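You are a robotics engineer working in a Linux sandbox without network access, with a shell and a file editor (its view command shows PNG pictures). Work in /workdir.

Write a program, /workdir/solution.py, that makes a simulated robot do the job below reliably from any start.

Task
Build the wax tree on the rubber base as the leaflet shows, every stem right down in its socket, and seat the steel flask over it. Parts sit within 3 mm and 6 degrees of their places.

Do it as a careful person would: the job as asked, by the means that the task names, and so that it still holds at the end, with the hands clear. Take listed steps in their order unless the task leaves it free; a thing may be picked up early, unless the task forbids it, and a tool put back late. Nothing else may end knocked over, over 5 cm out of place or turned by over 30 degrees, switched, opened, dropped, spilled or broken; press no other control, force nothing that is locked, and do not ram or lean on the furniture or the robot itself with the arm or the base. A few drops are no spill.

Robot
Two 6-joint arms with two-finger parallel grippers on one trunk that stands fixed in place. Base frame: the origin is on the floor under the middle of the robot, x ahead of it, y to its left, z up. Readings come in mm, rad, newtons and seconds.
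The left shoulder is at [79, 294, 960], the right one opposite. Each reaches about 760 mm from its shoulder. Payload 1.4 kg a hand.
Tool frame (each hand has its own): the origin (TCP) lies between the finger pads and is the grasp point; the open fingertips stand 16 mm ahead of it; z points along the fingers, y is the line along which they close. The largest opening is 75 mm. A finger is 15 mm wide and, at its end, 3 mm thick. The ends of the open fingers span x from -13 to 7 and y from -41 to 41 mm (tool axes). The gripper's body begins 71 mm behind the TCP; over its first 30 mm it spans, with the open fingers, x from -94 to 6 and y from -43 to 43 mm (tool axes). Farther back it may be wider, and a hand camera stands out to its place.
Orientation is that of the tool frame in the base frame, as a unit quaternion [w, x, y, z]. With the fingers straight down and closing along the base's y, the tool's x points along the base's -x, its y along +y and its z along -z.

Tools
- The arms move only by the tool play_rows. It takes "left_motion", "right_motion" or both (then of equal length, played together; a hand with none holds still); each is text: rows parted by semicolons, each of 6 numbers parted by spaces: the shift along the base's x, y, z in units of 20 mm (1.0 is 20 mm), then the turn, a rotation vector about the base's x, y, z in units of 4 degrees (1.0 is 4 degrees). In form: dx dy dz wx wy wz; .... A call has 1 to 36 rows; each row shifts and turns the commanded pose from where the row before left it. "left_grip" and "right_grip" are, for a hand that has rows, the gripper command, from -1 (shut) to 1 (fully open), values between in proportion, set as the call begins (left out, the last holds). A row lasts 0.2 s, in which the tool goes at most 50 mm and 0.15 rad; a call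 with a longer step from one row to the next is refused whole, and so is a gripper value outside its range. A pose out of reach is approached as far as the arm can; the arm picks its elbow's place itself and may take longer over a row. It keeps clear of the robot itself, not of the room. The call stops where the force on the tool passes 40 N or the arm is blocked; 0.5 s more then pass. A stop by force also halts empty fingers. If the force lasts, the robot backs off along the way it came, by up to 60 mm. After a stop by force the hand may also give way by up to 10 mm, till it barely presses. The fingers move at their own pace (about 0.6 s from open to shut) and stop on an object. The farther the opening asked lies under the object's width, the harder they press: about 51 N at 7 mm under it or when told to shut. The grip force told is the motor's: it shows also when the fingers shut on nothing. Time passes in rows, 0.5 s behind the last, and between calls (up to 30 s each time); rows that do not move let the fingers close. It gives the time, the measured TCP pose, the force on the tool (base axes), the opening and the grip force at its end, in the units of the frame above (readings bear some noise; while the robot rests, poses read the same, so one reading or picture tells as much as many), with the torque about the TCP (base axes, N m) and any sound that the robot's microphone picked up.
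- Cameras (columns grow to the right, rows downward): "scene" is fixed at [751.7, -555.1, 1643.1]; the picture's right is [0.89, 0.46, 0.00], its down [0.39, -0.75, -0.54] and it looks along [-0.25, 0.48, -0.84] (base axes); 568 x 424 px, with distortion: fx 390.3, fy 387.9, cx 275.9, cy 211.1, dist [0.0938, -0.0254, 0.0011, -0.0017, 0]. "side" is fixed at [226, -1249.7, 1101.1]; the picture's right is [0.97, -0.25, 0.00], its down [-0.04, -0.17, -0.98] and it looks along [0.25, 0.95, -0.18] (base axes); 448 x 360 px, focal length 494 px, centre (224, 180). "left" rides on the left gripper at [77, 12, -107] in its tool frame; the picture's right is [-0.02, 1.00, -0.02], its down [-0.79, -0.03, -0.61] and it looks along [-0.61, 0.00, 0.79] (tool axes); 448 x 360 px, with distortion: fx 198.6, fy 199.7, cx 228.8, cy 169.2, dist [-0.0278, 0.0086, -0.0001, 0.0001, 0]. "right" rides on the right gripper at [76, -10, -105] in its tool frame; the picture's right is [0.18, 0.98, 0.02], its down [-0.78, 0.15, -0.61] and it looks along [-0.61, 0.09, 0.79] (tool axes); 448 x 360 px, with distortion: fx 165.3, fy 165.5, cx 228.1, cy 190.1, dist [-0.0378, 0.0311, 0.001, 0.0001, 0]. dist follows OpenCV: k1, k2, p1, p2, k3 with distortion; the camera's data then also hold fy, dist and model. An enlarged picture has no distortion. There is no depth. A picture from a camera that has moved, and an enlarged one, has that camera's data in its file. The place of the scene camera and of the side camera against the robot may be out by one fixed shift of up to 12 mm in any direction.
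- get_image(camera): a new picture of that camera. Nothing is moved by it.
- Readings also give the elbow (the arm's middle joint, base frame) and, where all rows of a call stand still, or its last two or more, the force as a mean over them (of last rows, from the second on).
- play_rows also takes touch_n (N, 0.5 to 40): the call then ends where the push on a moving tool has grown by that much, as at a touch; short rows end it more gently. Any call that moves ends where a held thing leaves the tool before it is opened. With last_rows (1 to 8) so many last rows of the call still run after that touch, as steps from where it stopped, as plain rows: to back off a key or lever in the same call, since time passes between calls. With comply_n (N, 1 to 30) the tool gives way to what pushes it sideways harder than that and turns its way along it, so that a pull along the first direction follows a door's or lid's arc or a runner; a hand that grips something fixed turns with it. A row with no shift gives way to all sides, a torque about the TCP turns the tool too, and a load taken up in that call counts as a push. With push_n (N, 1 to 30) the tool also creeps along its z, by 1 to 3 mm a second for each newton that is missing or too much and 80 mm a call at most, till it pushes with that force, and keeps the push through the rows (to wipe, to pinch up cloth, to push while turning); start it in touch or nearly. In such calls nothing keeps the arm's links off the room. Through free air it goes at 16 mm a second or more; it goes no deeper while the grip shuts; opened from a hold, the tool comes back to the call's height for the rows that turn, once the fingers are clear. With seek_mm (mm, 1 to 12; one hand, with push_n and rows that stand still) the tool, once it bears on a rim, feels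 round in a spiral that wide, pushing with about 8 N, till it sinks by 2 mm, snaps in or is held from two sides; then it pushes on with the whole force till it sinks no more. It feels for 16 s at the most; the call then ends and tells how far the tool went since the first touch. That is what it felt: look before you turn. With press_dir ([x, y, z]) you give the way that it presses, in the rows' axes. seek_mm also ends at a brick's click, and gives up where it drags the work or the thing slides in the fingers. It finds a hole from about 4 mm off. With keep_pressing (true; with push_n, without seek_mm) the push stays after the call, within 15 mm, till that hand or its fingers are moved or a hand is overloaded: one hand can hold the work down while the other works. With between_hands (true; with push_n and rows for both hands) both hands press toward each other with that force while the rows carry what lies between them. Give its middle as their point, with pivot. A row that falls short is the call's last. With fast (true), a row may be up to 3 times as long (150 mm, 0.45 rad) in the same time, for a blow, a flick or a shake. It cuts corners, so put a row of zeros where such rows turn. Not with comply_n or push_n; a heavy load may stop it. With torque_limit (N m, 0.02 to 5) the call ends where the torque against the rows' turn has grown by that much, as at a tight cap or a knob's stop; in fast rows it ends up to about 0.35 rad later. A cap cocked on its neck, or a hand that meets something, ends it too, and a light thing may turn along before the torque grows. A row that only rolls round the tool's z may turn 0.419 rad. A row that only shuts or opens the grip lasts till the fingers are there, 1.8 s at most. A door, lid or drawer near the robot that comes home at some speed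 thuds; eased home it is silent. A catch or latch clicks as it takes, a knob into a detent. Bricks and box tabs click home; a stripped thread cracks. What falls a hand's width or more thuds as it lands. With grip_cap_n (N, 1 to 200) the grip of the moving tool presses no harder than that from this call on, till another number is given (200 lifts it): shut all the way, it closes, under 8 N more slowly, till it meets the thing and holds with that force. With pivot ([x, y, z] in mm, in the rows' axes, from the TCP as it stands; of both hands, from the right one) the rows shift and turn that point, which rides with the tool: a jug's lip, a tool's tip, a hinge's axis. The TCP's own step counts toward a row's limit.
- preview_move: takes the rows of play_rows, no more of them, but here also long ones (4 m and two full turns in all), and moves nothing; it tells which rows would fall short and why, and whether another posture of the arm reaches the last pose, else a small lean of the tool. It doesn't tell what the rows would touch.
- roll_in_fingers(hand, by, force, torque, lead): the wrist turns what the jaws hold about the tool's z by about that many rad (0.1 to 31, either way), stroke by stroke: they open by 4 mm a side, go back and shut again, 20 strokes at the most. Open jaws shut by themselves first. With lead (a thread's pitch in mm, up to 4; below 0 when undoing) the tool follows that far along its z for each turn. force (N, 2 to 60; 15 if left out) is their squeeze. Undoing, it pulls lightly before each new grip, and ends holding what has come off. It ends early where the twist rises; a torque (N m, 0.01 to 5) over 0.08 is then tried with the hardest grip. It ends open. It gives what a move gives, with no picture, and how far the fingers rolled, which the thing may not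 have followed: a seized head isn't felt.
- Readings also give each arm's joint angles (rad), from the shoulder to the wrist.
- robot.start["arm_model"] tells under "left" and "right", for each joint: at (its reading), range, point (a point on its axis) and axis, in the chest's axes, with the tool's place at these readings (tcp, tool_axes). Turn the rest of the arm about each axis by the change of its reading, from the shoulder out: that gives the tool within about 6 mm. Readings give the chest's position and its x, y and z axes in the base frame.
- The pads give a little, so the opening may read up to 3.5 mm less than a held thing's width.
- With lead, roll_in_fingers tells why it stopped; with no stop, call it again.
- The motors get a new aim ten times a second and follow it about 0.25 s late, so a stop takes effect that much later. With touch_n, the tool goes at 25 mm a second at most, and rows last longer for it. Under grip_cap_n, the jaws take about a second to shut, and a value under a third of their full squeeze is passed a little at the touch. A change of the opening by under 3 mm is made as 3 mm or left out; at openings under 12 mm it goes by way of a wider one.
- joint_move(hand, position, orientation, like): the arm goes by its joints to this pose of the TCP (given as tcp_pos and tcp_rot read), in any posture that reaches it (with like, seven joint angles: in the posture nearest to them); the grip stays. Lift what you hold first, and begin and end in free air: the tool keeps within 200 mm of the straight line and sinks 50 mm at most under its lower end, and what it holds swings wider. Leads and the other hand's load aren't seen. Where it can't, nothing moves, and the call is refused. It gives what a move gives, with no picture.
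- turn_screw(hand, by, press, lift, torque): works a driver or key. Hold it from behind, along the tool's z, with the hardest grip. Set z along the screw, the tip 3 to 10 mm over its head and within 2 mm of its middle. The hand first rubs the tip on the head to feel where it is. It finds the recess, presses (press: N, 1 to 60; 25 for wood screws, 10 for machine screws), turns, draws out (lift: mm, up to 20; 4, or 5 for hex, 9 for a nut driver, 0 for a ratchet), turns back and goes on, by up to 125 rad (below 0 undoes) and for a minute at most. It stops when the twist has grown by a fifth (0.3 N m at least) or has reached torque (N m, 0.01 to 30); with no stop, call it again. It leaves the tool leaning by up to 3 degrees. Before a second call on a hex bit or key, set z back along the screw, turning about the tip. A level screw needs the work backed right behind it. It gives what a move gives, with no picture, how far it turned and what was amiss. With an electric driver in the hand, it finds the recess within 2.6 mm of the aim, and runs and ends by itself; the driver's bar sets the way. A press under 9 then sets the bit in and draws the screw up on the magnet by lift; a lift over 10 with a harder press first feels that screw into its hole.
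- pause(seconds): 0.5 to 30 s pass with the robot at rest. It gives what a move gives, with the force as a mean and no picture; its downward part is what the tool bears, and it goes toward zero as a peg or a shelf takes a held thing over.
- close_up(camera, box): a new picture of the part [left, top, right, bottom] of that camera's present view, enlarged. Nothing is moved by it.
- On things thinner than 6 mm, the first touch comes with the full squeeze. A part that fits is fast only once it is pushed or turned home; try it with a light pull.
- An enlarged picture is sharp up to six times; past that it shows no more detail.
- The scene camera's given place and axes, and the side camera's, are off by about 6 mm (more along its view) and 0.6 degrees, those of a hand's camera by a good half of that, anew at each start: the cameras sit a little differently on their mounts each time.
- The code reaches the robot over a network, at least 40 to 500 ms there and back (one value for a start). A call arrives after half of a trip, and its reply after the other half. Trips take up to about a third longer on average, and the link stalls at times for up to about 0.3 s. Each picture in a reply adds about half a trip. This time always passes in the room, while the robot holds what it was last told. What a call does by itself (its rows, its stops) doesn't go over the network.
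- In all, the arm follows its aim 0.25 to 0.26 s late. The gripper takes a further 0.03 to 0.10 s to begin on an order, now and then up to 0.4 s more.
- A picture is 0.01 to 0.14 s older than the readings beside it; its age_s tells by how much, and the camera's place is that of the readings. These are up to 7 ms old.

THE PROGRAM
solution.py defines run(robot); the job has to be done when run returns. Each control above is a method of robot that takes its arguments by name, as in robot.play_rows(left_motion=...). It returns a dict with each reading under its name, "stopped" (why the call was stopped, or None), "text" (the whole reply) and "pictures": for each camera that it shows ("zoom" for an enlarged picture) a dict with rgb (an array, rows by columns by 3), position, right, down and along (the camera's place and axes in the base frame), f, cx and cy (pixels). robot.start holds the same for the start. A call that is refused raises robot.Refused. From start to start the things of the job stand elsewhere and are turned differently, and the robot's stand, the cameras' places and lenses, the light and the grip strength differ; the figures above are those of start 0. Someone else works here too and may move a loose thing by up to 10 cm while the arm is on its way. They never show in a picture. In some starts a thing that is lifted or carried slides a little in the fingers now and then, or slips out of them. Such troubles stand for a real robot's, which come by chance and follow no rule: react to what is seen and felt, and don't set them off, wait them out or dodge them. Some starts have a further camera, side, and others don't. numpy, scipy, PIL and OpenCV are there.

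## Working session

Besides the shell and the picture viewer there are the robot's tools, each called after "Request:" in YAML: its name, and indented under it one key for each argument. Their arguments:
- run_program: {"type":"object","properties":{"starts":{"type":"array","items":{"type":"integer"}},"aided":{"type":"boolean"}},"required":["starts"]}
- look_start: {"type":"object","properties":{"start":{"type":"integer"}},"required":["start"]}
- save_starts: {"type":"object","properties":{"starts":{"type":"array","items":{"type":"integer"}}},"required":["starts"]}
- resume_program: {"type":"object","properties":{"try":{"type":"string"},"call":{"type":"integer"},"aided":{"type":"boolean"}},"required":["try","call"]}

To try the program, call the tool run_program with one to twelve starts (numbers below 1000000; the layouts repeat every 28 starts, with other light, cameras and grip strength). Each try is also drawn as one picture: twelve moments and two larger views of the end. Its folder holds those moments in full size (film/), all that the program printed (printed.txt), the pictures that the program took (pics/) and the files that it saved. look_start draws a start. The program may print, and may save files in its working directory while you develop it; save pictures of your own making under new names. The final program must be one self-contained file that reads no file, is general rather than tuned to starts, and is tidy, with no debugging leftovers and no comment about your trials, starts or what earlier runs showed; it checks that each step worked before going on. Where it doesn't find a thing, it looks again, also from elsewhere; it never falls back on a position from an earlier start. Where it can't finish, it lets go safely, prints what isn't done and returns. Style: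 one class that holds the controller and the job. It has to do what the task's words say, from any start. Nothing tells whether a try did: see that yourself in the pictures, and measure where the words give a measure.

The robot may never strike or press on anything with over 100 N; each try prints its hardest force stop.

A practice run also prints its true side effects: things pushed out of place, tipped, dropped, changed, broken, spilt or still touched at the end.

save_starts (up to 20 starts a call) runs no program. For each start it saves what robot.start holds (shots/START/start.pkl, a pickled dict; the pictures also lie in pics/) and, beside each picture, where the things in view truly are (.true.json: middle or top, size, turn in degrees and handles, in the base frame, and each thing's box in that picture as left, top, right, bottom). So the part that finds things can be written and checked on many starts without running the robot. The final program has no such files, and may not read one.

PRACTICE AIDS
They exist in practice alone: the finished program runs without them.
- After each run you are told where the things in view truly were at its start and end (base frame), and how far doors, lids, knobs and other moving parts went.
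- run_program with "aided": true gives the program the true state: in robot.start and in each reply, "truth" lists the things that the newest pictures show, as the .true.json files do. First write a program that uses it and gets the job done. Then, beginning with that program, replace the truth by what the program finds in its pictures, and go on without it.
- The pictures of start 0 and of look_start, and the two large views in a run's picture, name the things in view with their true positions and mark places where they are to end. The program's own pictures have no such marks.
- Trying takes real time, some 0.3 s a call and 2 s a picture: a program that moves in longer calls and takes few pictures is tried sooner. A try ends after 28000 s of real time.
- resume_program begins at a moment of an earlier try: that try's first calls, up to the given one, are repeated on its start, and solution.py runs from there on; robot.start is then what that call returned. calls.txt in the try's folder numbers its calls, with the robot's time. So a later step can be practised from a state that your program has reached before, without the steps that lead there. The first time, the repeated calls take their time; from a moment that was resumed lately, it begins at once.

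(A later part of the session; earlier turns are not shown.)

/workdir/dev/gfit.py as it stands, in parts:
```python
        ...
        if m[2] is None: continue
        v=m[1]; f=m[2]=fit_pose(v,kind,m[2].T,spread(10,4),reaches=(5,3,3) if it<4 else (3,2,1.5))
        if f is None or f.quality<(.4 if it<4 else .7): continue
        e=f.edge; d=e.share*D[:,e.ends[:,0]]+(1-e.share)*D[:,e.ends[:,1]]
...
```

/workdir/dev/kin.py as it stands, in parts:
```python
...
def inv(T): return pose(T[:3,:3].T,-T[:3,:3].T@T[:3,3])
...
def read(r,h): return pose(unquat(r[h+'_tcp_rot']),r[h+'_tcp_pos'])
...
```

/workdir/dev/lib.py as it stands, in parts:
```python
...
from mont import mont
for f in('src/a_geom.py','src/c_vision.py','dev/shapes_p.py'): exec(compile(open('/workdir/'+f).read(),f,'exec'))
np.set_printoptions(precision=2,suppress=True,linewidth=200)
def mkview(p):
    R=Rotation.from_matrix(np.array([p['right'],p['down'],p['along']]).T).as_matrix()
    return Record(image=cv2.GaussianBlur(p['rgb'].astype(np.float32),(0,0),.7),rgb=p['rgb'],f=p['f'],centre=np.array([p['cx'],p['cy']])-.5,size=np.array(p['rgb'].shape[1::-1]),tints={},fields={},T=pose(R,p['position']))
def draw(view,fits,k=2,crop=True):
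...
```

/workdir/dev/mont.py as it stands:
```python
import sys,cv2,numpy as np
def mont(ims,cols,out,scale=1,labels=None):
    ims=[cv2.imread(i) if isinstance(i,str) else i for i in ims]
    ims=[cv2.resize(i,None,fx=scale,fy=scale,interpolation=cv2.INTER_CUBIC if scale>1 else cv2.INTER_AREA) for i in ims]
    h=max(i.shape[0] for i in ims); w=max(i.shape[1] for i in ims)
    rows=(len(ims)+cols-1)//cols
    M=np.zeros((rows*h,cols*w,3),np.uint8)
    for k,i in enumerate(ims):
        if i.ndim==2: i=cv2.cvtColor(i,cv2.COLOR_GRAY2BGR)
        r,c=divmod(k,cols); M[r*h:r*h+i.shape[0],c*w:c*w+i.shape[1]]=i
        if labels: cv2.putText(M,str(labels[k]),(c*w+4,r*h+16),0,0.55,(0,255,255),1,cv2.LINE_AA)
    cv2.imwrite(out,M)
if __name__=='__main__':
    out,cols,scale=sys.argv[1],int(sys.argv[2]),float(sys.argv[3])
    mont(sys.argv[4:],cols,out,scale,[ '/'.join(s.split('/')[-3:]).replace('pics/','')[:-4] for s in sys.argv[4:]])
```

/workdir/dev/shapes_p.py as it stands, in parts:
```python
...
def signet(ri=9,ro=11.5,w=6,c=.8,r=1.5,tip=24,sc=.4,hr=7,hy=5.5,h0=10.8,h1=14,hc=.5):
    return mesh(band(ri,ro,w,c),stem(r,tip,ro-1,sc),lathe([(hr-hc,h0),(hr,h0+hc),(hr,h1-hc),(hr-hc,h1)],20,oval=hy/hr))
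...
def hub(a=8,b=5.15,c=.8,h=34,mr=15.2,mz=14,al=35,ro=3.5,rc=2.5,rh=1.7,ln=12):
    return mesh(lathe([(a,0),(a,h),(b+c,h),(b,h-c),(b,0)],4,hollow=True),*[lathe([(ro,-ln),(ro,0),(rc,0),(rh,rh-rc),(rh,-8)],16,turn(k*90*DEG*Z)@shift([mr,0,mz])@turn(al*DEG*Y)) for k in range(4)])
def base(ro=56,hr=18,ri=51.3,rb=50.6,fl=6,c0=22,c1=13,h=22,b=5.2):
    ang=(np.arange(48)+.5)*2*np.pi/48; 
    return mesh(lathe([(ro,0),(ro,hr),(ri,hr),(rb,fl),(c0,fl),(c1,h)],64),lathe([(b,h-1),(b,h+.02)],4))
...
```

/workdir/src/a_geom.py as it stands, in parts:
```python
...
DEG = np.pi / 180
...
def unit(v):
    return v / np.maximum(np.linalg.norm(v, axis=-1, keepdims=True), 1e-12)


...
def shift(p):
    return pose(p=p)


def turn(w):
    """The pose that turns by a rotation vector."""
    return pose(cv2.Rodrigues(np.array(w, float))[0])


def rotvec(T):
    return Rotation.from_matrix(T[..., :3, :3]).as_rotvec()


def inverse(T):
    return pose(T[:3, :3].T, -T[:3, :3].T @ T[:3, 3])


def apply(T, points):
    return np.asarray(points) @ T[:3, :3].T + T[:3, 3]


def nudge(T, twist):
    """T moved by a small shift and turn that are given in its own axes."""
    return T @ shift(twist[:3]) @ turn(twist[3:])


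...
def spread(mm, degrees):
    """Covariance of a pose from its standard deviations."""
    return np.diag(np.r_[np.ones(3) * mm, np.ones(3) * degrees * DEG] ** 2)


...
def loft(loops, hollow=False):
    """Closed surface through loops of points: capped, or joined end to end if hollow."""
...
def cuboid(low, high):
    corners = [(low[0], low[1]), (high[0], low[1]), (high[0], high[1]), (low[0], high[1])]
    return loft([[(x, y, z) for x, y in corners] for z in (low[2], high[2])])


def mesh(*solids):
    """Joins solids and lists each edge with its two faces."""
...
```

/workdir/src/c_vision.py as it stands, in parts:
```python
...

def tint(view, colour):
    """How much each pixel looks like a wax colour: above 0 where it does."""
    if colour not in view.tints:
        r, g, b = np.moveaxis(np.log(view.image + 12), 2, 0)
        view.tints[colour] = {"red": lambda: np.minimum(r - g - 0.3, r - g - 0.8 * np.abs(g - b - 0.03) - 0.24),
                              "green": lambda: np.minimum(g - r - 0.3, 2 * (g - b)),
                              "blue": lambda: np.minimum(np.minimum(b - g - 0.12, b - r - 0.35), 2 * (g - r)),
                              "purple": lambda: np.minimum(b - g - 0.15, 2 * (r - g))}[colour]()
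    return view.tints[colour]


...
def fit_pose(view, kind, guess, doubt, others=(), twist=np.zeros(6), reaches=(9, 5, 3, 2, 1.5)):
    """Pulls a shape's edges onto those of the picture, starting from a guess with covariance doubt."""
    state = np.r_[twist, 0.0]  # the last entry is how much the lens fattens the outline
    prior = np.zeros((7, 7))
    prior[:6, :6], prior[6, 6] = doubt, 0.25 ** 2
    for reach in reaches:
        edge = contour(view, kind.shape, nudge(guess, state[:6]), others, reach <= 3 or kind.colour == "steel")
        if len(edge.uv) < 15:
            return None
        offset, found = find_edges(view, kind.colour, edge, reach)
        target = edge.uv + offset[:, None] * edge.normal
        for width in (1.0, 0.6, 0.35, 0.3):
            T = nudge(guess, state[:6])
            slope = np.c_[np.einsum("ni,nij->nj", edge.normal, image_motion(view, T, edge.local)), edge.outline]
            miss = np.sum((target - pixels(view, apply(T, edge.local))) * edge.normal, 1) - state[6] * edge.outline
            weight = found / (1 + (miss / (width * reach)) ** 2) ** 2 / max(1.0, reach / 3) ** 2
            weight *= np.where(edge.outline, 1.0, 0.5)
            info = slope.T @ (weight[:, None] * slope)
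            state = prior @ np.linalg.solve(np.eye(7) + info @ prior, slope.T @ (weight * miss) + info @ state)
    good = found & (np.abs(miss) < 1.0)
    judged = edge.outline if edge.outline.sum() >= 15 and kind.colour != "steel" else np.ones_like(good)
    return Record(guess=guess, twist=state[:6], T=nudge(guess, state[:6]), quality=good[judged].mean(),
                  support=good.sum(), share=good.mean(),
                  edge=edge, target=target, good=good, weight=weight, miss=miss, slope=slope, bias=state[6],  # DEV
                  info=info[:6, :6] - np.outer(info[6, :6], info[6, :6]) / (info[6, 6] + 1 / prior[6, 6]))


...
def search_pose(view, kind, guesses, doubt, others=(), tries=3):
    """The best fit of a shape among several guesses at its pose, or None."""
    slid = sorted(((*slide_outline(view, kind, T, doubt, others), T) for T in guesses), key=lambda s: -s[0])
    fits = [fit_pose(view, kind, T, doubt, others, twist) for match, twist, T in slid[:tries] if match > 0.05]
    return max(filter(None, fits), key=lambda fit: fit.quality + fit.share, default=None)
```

View /workdir/v/a.png

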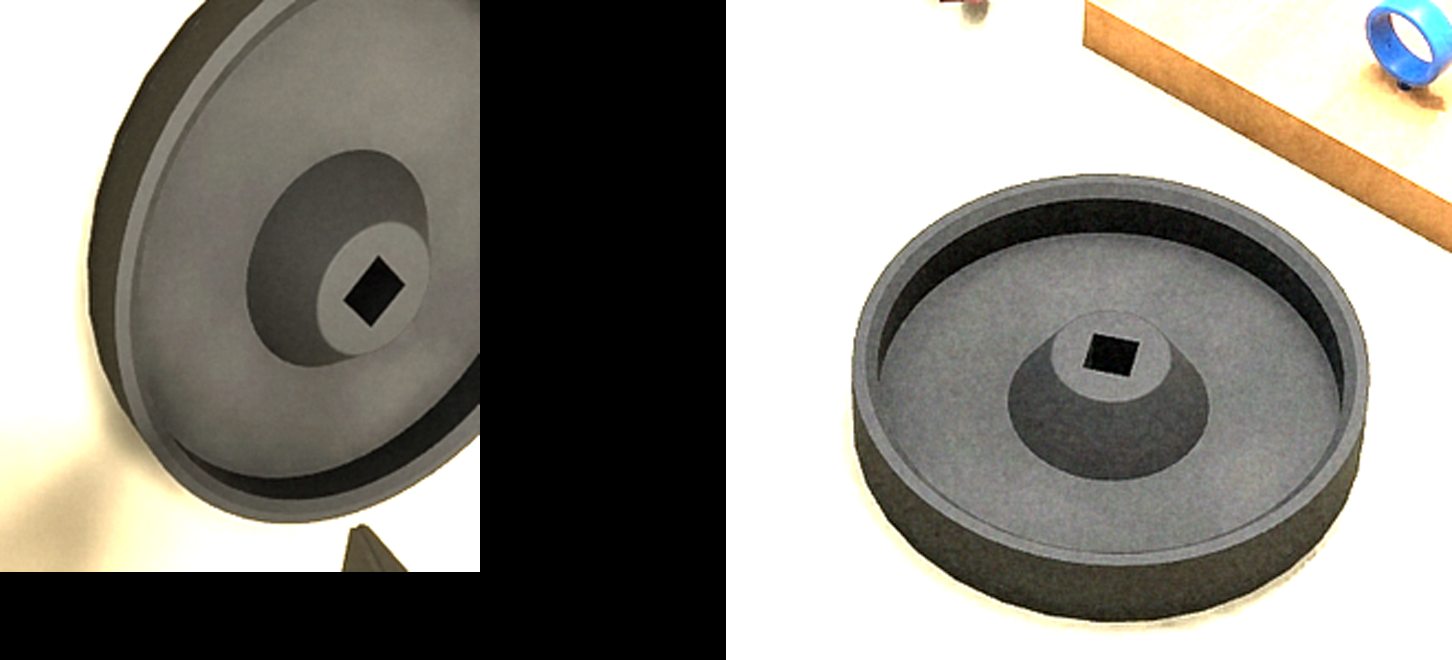

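```bash
cd /workdir; python3 - <<'E'
s=open('src/c_vision.py').read()
s=s.replace("target = edge.uv + offset[:, None] * edge.normal","target = edge.uv + (offset + GLARE * edge.outline)[:, None] * edge.normal")
s=s.replace("def tint(","GLARE = 0.25  # pixels by which a bright background eats into an outline\n\n\ndef tint(",1)
open('src/c_vision.py','w').write(s)
s=open('dev/shapes_p.py').read()
s=s.replace("ri=51.3,rb=50.6,","ri=53,rb=50.6,hb=15.5,").replace("(rb,fl)","(rb,hb),(rb,fl)")
s+='''
def finger(x0=5,x1=-4,t0=2.2,z0=16,a1=6.5,b1=-6.5,t1=2.7,a2=7,b2=-22,t2=7,z2=-7,a3=7,b3=-35,t3=13.5,i3=0,a4=7,b4=-57,t4=24,i4=2,a5=7,b5=-94,t5=25,i5=3,i0=0):
    return loft([[(a,i,z),(a,t,z),(b,t,z),(b,i,z)] for a,b,i,t,z in((x0,x1,i0,t0,z0),(a1,b1,i0,t1,z0-2),(a2,b2,i0,t2,z2),(a3,b3,i3,t3,-25),(a4,b4,i4,t4,-52),(a5,b5,i5,t5,-66))])
def fingers(width,**k):
    p,f=finger(**k); p=p+[0,width/2,0]
    return mesh((p,f),(p*[1,-1,1],f[:,::-1]))
'''
open('dev/shapes_p.py','w').write(s)
s=open('dev/gfit.py').read()
s=s.replace("        v=m[1]; f=m[2]=fit_pose(v,kind,m[2].T,spread(10,4),","""        T=m[2].T.copy(); C=spread(10,4)
        if not m[3]:
            T[:3,3]=unit(T[:3,3])*(m[5]+{(4,'scene'):6.4,(4,'side'):9.4,(9,'scene'):6.2,(9,'side'):12.6}[m[4]]); d=T[:3,:3].T@unit(T[:3,3]); C[:3,:3]-=99*np.outer(d,d)
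        v=m[1]; f=m[2]=fit_pose(v,kind,T,C,""").replace("(.4 if it<4 else .7)","(.5 if it<4 else .78)")
open('dev/gfit.py','w').write(s)
E
cat > dev/ffit.py <<'E'
exec(open('/workdir/dev/lib.py').read())
import inspect,kin
P={k:float(v.default) for k,v in inspect.signature(finger).parameters.items()}; P0=dict(P); free=[k for k in P if k not in('z0','a2')]
S,log=pickle.load(open('data/f2.pkl','rb')); items=[]
body=mesh(cuboid((-96,-64,-100),(9,64,-62)))
def oth(T): return [(apply(T,body.points)[body.faces],True)]
for i,(c,t,r,p) in enumerate(log):
    if c in('body','finger_scene'): continue
    v=mkview(p); T=inverse(v.T)@kin.read(r,'right'); w=r['right_gripper_width']; own=c=='finger_right'
    C=spread(3,.5) if own else spread(15,4); kind=Record(shape=fingers(w,**P),colour='black')
    f=search_pose(v,kind,[T],C,oth(T)); items.append([i,v,f,w,T,C,own])
for it in range(12):
    H=np.eye(len(free))/1.**2; b=np.array([P0[k]-P[k] for k in free])*0.05
    for m in items:
        if m[2] is None: continue
        kind=Record(shape=fingers(m[3],**P),colour='black'); kind.shape.sharp[:]=False
        D=np.array([(fingers(m[3],**{**P,k:P[k]+.01}).points-kind.shape.points)/.01 for k in free])
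        f=m[2]=fit_pose(m[1],kind,m[4],m[5],oth(m[2].T),m[2].twist,reaches=(12,8,5) if it<4 else (5,3) if it<8 else (3,2))
        if f is None: continue
        e=f.edge; d=e.share*D[:,e.ends[:,0]]+(1-e.share)*D[:,e.ends[:,1]]
        A=np.einsum('kni,ni->nk',d,f.slope[:,:3]); B=f.slope; w=f.weight[:,None]
        Bi=np.linalg.inv(B.T@(w*B)+np.diag(np.r_[1/np.diag(m[5]),16])); A2=A-B@Bi@(B.T@(w*A))
        H+=A.T@(w*A2); b+=A2.T@(f.weight*f.miss)
    for k,x in zip(free,np.linalg.solve(H,b)): P[k]+=x
sd=dict(zip(free,np.sqrt(np.diag(np.linalg.inv(H)))))
print(', '.join(f'{k}={v:.2f}({sd.get(k,0):.2f})' for k,v in P.items()))
for m in items:
    if m[6]: print(m[0],m[3],m[2].quality.round(2),m[2].twist[:3],m[2].twist[3:]/DEG)
mont([draw(m[1],[m[2]]) for m in items[:12]],6,f'v/a.png',1,[m[0] for m in items])
E
export OMP_NUM_THREADS=1 OPENBLAS_NUM_THREADS=1; (python3 dev/gfit.py hub; python3 dev/gfit.py signet ; python3 dev/gfit.py base ; python3 dev/gfit.py sprue z0=22 ) > v/1.txt 2>&1 & (python3 dev/gfit.py wide ; python3 dev/gfit.py solitaire ; python3 dev/ffit.py ) > v/2.txt 2>&1; wait; cat v/1.txt v/2.txt | grep -v -E "^time|scene"
```

```text
a=8.11(0.07), b=5.18(0.04), c=0.87(0.02), h=34.24(0.29), mr=15.22(0.13), mz=13.74(0.12), al=34.98(0.16), ro=3.60(0.03), rc=2.47(0.02), rh=1.60(0.02), ln=11.05(0.11)
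 q [0.94 0.96 0.92 0.92 0.93 0.9  0.76 0.91 0.87 0.98 0.89 0.88 0.93 0.96 0.95 0.97 0.97 0.95 0.92 0.85 0.89 0.95 0.86 0.93] bias -0.2832166617105923
ri=8.60(0.07), ro=11.42(0.09), w=6.17(0.12), c=0.90(0.10), r=1.45(0.02), tip=23.97(0.21), sc=0.27(0.11), hr=6.88(0.06), hy=5.32(0.05), h0=10.21(0.08), h1=13.38(0.10), hc=0.50(0.02)
 q [0.93 0.97 0.91 0.84 0.89 0.87 0.92 0.94 0.9  0.89 0.9  0.91 0.91 0.93 0.93 0.95 0.91 0.94 0.49 0.9  0.87 0.89 0.87 0.84 0.85 0.85 0.83] bias 0.044211153811293834
ro=56.21(0.47), hr=19.13(0.17), ri=53.18(0.44), rb=50.67(0.42), hb=16.47(0.15), fl=5.41(0.09), c0=21.98(0.19), c1=13.16(0.12), h=21.10(0.19), b=4.84(0.09)
 q [0.82 0.88 0.66 0.89 0.98 0.98 0.81 0.98 0.94 0.94] bias -0.17933119307573386
a=4.96(0.07), h=121.90(0.91), c=1.45(0.07), z0=22.00(0.00)
 q [0.95 0.99 0.96 0.89 0.84 0.89 0.   0.9 ] bias 0.09295121239141335
ri=8.70(0.07), ro=11.00(0.08), w=7.87(0.08), c=0.69(0.06), r=1.43(0.09)
 q [0.93 0.87 0.92 0.71 0.82 0.51 0.92 0.64 0.85 0.93 0.94 0.88 0.94 0.98 0.92 0.67 0.94 0.8  0.74 0.76 0.91 0.87 0.79 0.95 0.84 0.9  0.95 0.94] bias -0.0034489304745808436
ri=8.55(0.07), ro=10.25(0.07), w=3.93(0.05), c=0.64(0.06), r=1.47(0.04), hr=3.32(0.03), h0=10.19(0.08), h1=11.77(0.09), pr=0.64(0.01), pd=2.58(0.02), ph=14.46(0.10)
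 q [0.89 0.73 0.87 0.7  0.86 0.46 0.9  0.91 0.86 0.83 0.92 0.9  0.87 0.83 0.89 0.8  0.85 0.78 0.81 0.91 0.81 0.86 0.83 0.88] bias 0.15899964730127564
x0=6.78(0.16), x1=-2.79(0.28), t0=2.45(0.16), z0=16.00(0.00), a1=6.94(0.12), b1=-5.46(0.15), t1=3.00(0.10), a2=7.00(0.00), b2=-22.59(0.24), t2=7.45(0.10), z2=-10.33(0.23), a3=7.38(0.09), b3=-34.79(0.19), t3=13.40(0.12), i3=1.06(0.05), a4=7.34(0.14), b4=-56.14(0.31), t4=24.99(0.14), i4=2.13(0.11), a5=6.88(0.31), b5=-92.80(0.79), t5=25.22(0.23), i5=4.40(0.31), i0=-0.16(0.04)
3 0.0 0.75 [-4.02  0.27  2.45] [-0.26 -0.01  0.24]
8 22.0 0.92 [ 3.36  0.12 -4.97] [-0.31  0.34  0.17]
13 22.0 0.87 [ 3.54  0.02 -5.37] [-0.39  0.41 -0.06]
18 75.1 0.75 [ 2.   -0.24 -2.08] [-0.13  0.69 -0.32]
23 37.1 0.79 [ 2.37  0.75 -4.23] [-0.42  0.38  0.14]
28 22.0 0.91 [ 3.24  0.34 -5.3 ] [-0.33  0.57  0.09]
```

View /workdir/v/a.png

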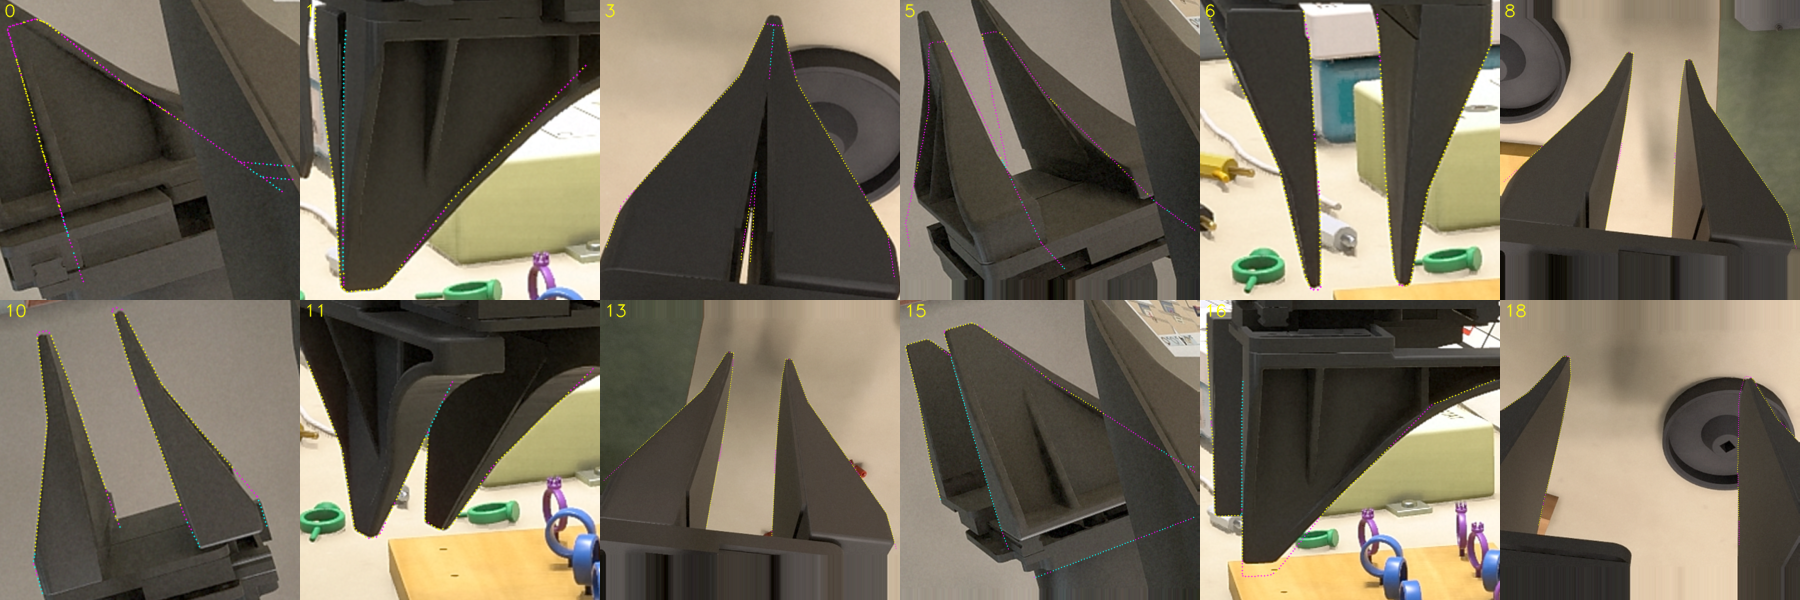

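```bash
cd /workdir; python3 - <<'E'
s=open('dev/shapes_p.py').read()
s=s.replace("def finger(x0=5,x1=-4,t0=2.2,z0=16,a1=6.5,b1=-6.5,t1=2.7,a2=7,b2=-22,t2=7,z2=-7,a3=7,b3=-35,t3=13.5,i3=0,","def finger(x0=5.5,x1=-2.5,t0=2.2,z0=16,a1=6.9,b1=-5,t1=2.9,a2=7,b2=-22,t2=7.4,z2=-10,a3=7,b3=-35,t3=13.5,i3=1,off=0,").replace("p+[0,width/2,0]","p+[0,width/2+k.get('off',0),0]")
open('dev/shapes_p.py','w').write(s)
s=open('dev/ffit.py').read()
s=s.replace("('z0','a2')","('z0','a2','i0')").replace("if c in('body','finger_scene'): continue","if c in('body','finger_scene') or r['right_gripper_width']<5: continue")
s=s.replace("f=search_pose(v,kind,[T],C,oth(T)); items.append([i,v,f,w,T,C,own])","kind.shape.sharp[:]=False; rg=np.random.default_rng(0); f=search_pose(v,kind,[T] if own else [nudge(T,rg.multivariate_normal(np.zeros(6),C)) for _ in range(60)],C,oth(T),8); items.append([i,v,f,w,T if own else f.T,C,own]); f.twist=f.twist*own")
s=s.replace("if f is None: continue\n        e=f.edge","if f is None or f.quality<(.6 if it>5 else 0): continue\n        e=f.edge").replace("    if m[6]: print(","    print(m[2].quality.round(2),end=' ')\n    if m[6]: print(")
open('dev/ffit.py','w').write(s)
E
cat > dev/kerr.py <<'E'
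exec(open('/workdir/dev/lib.py').read())
import kin
np.set_printoptions(precision=1,suppress=True,linewidth=200,floatmode='fixed',sign=' ')
K={'wax sprue hub':(Record(shape=hub(8.05,5.15,.86,34,15.11,13.64,35,3.57,2.45,1.6,11),colour='red'),-17),'signet ring pattern':(Record(shape=signet(8.65,11.45,6.1,.9,1.47,24.1,.3,6.95,5.4,10.27,13.45,.5),colour='green'),5.3)}
for s in(4,9):
    S,log=pickle.load(open(f'data/g{s}.pkl','rb'))
    for h in('left','right'):
      for i,(c,t,r,p) in enumerate(log):
        if c!=h or t['name'] not in K: continue
        kind,off=K[t['name']]; v=mkview(p)
        W=[shift(t['centre'])@turn(t['yaw']*DEG*Z)@turn(a*DEG*X)@shift(off*Z) for a in((84,-84) if off>0 else(0,))]
        f,w=max(((search_pose(v,kind,[inverse(v.T)@w],spread(12,4)),w) for w in W),key=lambda a:a[0].quality if a[0] else 0)
        Tr=kin.read(r,h); Tt=w@inverse(f.T)@inverse(v.T)@Tr; E=inverse(Tr)@Tt
        print(s,h[0],i,np.array(r[h+'_joint angles'])[kin.IDX],'world',Tt[:3,3]-Tr[:3,3],'tool',E[:3,3],rotvec(E)/DEG)
E
export OMP_NUM_THREADS=1 OPENBLAS_NUM_THREADS=1; python3 dev/ffit.py; python3 dev/kerr.py
```

```text
x0=6.94(0.17), x1=-1.98(0.32), t0=2.69(0.16), z0=16.00(0.00), a1=7.07(0.14), b1=-4.45(0.19), t1=3.18(0.10), a2=7.00(0.00), b2=-22.70(0.26), t2=7.71(0.10), z2=-10.23(0.23), a3=7.42(0.10), b3=-34.79(0.22), t3=13.72(0.10), i3=1.27(0.04), off=-0.03(0.05), a4=7.20(0.16), b4=-58.34(0.36), t4=25.55(0.11), i4=2.49(0.09), a5=6.29(0.37), b5=-94.68(0.82), t5=26.10(0.25), i5=4.82(0.29), i0=0.00(0.00)
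0.93 0.91 0.91 8 22.0 0.91 [ 2.37  0.15 -3.96] [-0.29  0.52  0.18]
0.92 0.94 0.86 13 22.0 0.86 [ 2.55  0.05 -4.33] [-0.36  0.61 -0.04]
0.66 0.74 0.77 18 75.1 0.77 [ 1.57 -0.06 -1.71] [-0.14  0.73 -0.05]
0.72 0.85 0.77 23 37.1 0.77 [ 1.66  0.75 -3.41] [-0.39  0.6   0.14]
0.89 0.86 0.89 28 22.0 0.89 [ 2.27  0.37 -4.31] [-0.31  0.76  0.1 ]
4 l 52 [ 0.8 -0.1  2.7  0.0  1.6  0.0] world [ 3.9  4.3 -4.4] tool [ 2.4  5.8  3.6] [-0.9  0.7  3.9]
4 l 54 [ 0.6  0.0  2.5  0.3  1.5  1.1] world [ 0.5  2.7 -5.8] tool [-1.2  3.5  5.1] [-1.3 -1.9  4.0]
4 r 46 [ 0.9  0.1  2.4  0.1  1.6  0.0] world [ 1.4  2.9 -0.8] tool [-2.4  0.7  2.3] [ 0.1 -0.2  4.2]
4 r 48 [ 1.0  0.2  2.2  0.4  1.6 -1.2] world [-6.9  1.1 -5.6] tool [-4.5  6.3  4.5] [ 0.2  0.0  4.5]
4 r 50 [ 0.8  0.2  2.3  0.4  1.5  1.2] world [ 6.0 -3.6 -2.6] tool [-6.7 -1.7  2.8] [-0.5 -0.2  4.4]
4 r 56 [ 0.6  0.2  2.3  0.1  1.6  0.0] world [ 2.4  1.1  1.3] tool [-2.9 -0.5  0.2] [-0.5 -1.0  4.3]
4 r 58 [ 0.7  0.3  2.2  0.4  1.6 -1.2] world [-4.4  0.9 -3.5] tool [-2.0  4.6  2.6] [ 0.5 -0.9  4.9]
4 r 60 [ 0.5  0.3  2.2  0.4  1.5  1.2] world [ 4.9 -6.1 -1.0] tool [-7.6 -1.9  1.2] [-1.6 -0.2  4.2]
4 r 62 [ 0.3  0.2  2.3  0.1  1.6 -0.0] world [ 5.6  0.8  2.0] tool [-5.9 -0.7  1.0] [-0.7 -0.6  4.2]
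4 r 64 [ 0.4  0.3  2.1  0.5  1.6 -1.2] world [-2.2  3.5 -2.7] tool [-3.2  2.9  2.3] [ 0.3 -0.7  4.3]
4 r 66 [ 0.1  0.3  2.1  0.5  1.5  1.2] world [ 5.2 -6.7 -0.3] tool [-8.4  0.9  1.2] [-1.0  0.4  4.2]
9 l 42 [ 0.5 -0.1  2.5  0.2  1.6 -0.0] world [-0.7  6.1  0.7] tool [ 2.6  5.2 -2.3] [ 0.9 -0.5  2.0]
9 l 44 [ 0.3  0.0  2.4  0.4  1.5  1.1] world [-8.2  0.5  1.4] tool [ 5.1  5.7 -3.3] [ 1.0  1.1  2.3]
9 l 46 [ 0.6  0.0  2.4  0.4  1.6 -1.1] world [ 5.0 -0.4  1.6] tool [ 0.5  5.2 -0.4] [ 0.0 -1.7  2.0]
9 l 54 [-0.2  0.2  2.3  0.1  1.6  0.0] world [-6.7  4.9  1.3] tool [ 4.1  6.3 -3.7] [ 1.3 -1.1  2.0]
9 l 56 [-0.4  0.3  2.1  0.4  1.5  1.2] world [-7.0 -5.9  2.5] tool [ 5.9  5.8 -4.6] [ 0.6  0.7  1.9]
9 l 58 [-0.1  0.3  2.1  0.4  1.6 -1.2] world [ 1.4  4.6  1.5] tool [ 3.2  3.7 -0.9] [-1.2 -2.9  1.0]
9 r 48 [ 0.6  0.2  2.4  0.1  1.6 -0.0] world [ 7.1 -1.3 -1.1] tool [-3.8 -5.3  3.4] [-0.1  0.5 -1.7]
9 r 50 [ 0.8  0.2  2.2  0.4  1.6 -1.2] world [ 2.0  1.7 -3.0] tool [-0.6 -1.7  3.6] [-1.3  0.1 -1.0]
9 r 52 [ 0.5  0.2  2.2  0.4  1.5  1.2] world [ 4.7 -6.4 -3.3] tool [-7.4 -3.1  3.3] [ 0.8 -0.5 -1.4]
9 r 60 [ 0.5  0.8  1.2  0.6  1.6 -0.0] world [ 6.6  0.5 -2.1] tool [-4.2 -2.8  4.7] [ 0.1  1.3 -1.4]
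9 r 62 [ 0.6  1.0  0.9  1.0  1.6 -1.2] world [ 0.9  2.4 -5.3] tool [-1.7 -0.2  5.6] [-1.3  0.7 -0.6]
9 r 64 [ 0.4  1.0  0.9  0.9  1.6  1.2] world [ 4.3 -7.6 -5.7] tool [-8.0 -3.7  5.6] [ 1.3 -0.1 -1.1]
```

```bash
cd /workdir && ls . dev src runs && cat src/a_geom.py
```

```text
.:
data
dev
pics
runs
shots
solution.py
src
start0
v

dev:
a1.py
a2.py
e1.py
e2.py
e3.py
e4.py
e5.py
ffit.py
gfit.py
kerr.py
kin.py
lib.py
mont.py
shapes_p.py
stats.py

runs:
002_start0
004_start5
005_start4
006_start9
007_start9
008_start9
009_start9
010_start3
010_start9
011_start4
011_start9
012_start2

src:
a_geom.py
c_vision.py
import itertools
from types import SimpleNamespace as Record

import cv2
import numpy as np
from scipy.spatial.transform import Rotation

DEG = np.pi / 180
X, Y, Z = np.eye(3)


# ---------------------------------------------------------------- rigid motions

def unit(v):
    return v / np.maximum(np.linalg.norm(v, axis=-1, keepdims=True), 1e-12)


def skew(v):
    return np.array([[0, -v[2], v[1]], [v[2], 0, -v[0]], [-v[1], v[0], 0]])


def pose(R=np.eye(3), p=(0, 0, 0)):
    T = np.eye(4)
    T[:3, :3], T[:3, 3] = R, p
    return T


def shift(p):
    return pose(p=p)


def turn(w):
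    """The pose that turns by a rotation vector."""
    return pose(cv2.Rodrigues(np.array(w, float))[0])


def rotvec(T):
    return Rotation.from_matrix(T[..., :3, :3]).as_rotvec()


def inverse(T):
    return pose(T[:3, :3].T, -T[:3, :3].T @ T[:3, 3])


def apply(T, points):
    return np.asarray(points) @ T[:3, :3].T + T[:3, 3]


def nudge(T, twist):
    """T moved by a small shift and turn that are given in its own axes."""
    return T @ shift(twist[:3]) @ turn(twist[3:])


def adjoint(T):
    R = T[:3, :3]
    return np.block([[R, skew(T[:3, 3]) @ R], [np.zeros((3, 3)), R]])


def between(A, B, share):
    """The pose that lies this share of the straight way from A to B."""
    R = turn(share * rotvec(B @ inverse(A)))[:3, :3] @ A[:3, :3]
    return pose(R, A[:3, 3] + share * (B[:3, 3] - A[:3, 3]))


def gap(A, B):
    """Distance (mm) and angle (rad) between two poses."""
    return np.linalg.norm(A[:3, 3] - B[:3, 3]), np.linalg.norm(rotvec(A @ inverse(B)))


def spread(mm, degrees):
    """Covariance of a pose from its standard deviations."""
    return np.diag(np.r_[np.ones(3) * mm, np.ones(3) * degrees * DEG] ** 2)


# ---------------------------------------------------------------- shapes

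def loft(loops, hollow=False):
    """Closed surface through loops of points: capped, or joined end to end if hollow."""
    loops = np.asarray(loops, float)
    k, n = loops.shape[:2]
    faces = []
    for a, i in itertools.product(range(k if hollow else k - 1), range(n)):
        b, j = (a + 1) % k, (i + 1) % n
        faces += [(a * n + i, a * n + j, b * n + j), (a * n + i, b * n + j, b * n + i)]
    if not hollow:
        last = (k - 1) * n
        for i in range(1, n - 1):
            faces += [(0, i + 1, i), (last, last + i, last + i + 1)]
    points, faces = loops.reshape(-1, 3), np.array(faces)
    return points, faces if np.linalg.det(points[faces]).sum() > 0 else faces[:, ::-1]


def lathe(profile, sides, T=np.eye(4), hollow=False, oval=1.0):
    """A (radius, height) profile turned about z. With 4 sides the radius is half a square's width."""
    angle = (np.arange(sides) + 0.5) * 2 * np.pi / sides
    circle = np.c_[np.cos(angle), oval * np.sin(angle), 0 * angle] / np.cos(np.pi / sides) ** (1 if sides == 4 else 0.5)
    return loft([apply(T, r * circle + z * Z) for r, z in profile], hollow)


def cuboid(low, high):
    corners = [(low[0], low[1]), (high[0], low[1]), (high[0], high[1]), (low[0], high[1])]
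    return loft([[(x, y, z) for x, y in corners] for z in (low[2], high[2])])


def mesh(*solids):
    """Joins solids and lists each edge with its two faces."""
    starts = np.cumsum([0] + [len(points) for points, _ in solids])
    points = np.vstack([points for points, _ in solids])
    faces = np.vstack([faces + start for (_, faces), start in zip(solids, starts)])
    corners = points[faces]
    normals = unit(np.cross(corners[:, 1] - corners[:, 0], corners[:, 2] - corners[:, 0]))
    owner = {(f[i], f[(i + 1) % 3]): k for k, f in enumerate(faces.tolist()) for i in range(3)}
    edges = np.array([(a, b, k, owner[b, a]) for (a, b), k in owner.items() if a < b])
    bend = np.sum(normals[edges[:, 2]] * normals[edges[:, 3]], axis=1)
    edges, bend = edges[bend < 0.99999], bend[bend < 0.99999]
    middle = (points.min(0) + points.max(0)) / 2
    return Record(points=points, faces=faces, normals=normals, edges=edges, sharp=bend < np.cos(38 * DEG),
                  middle=middle, radius=np.linalg.norm(points - middle, axis=1).max())
```

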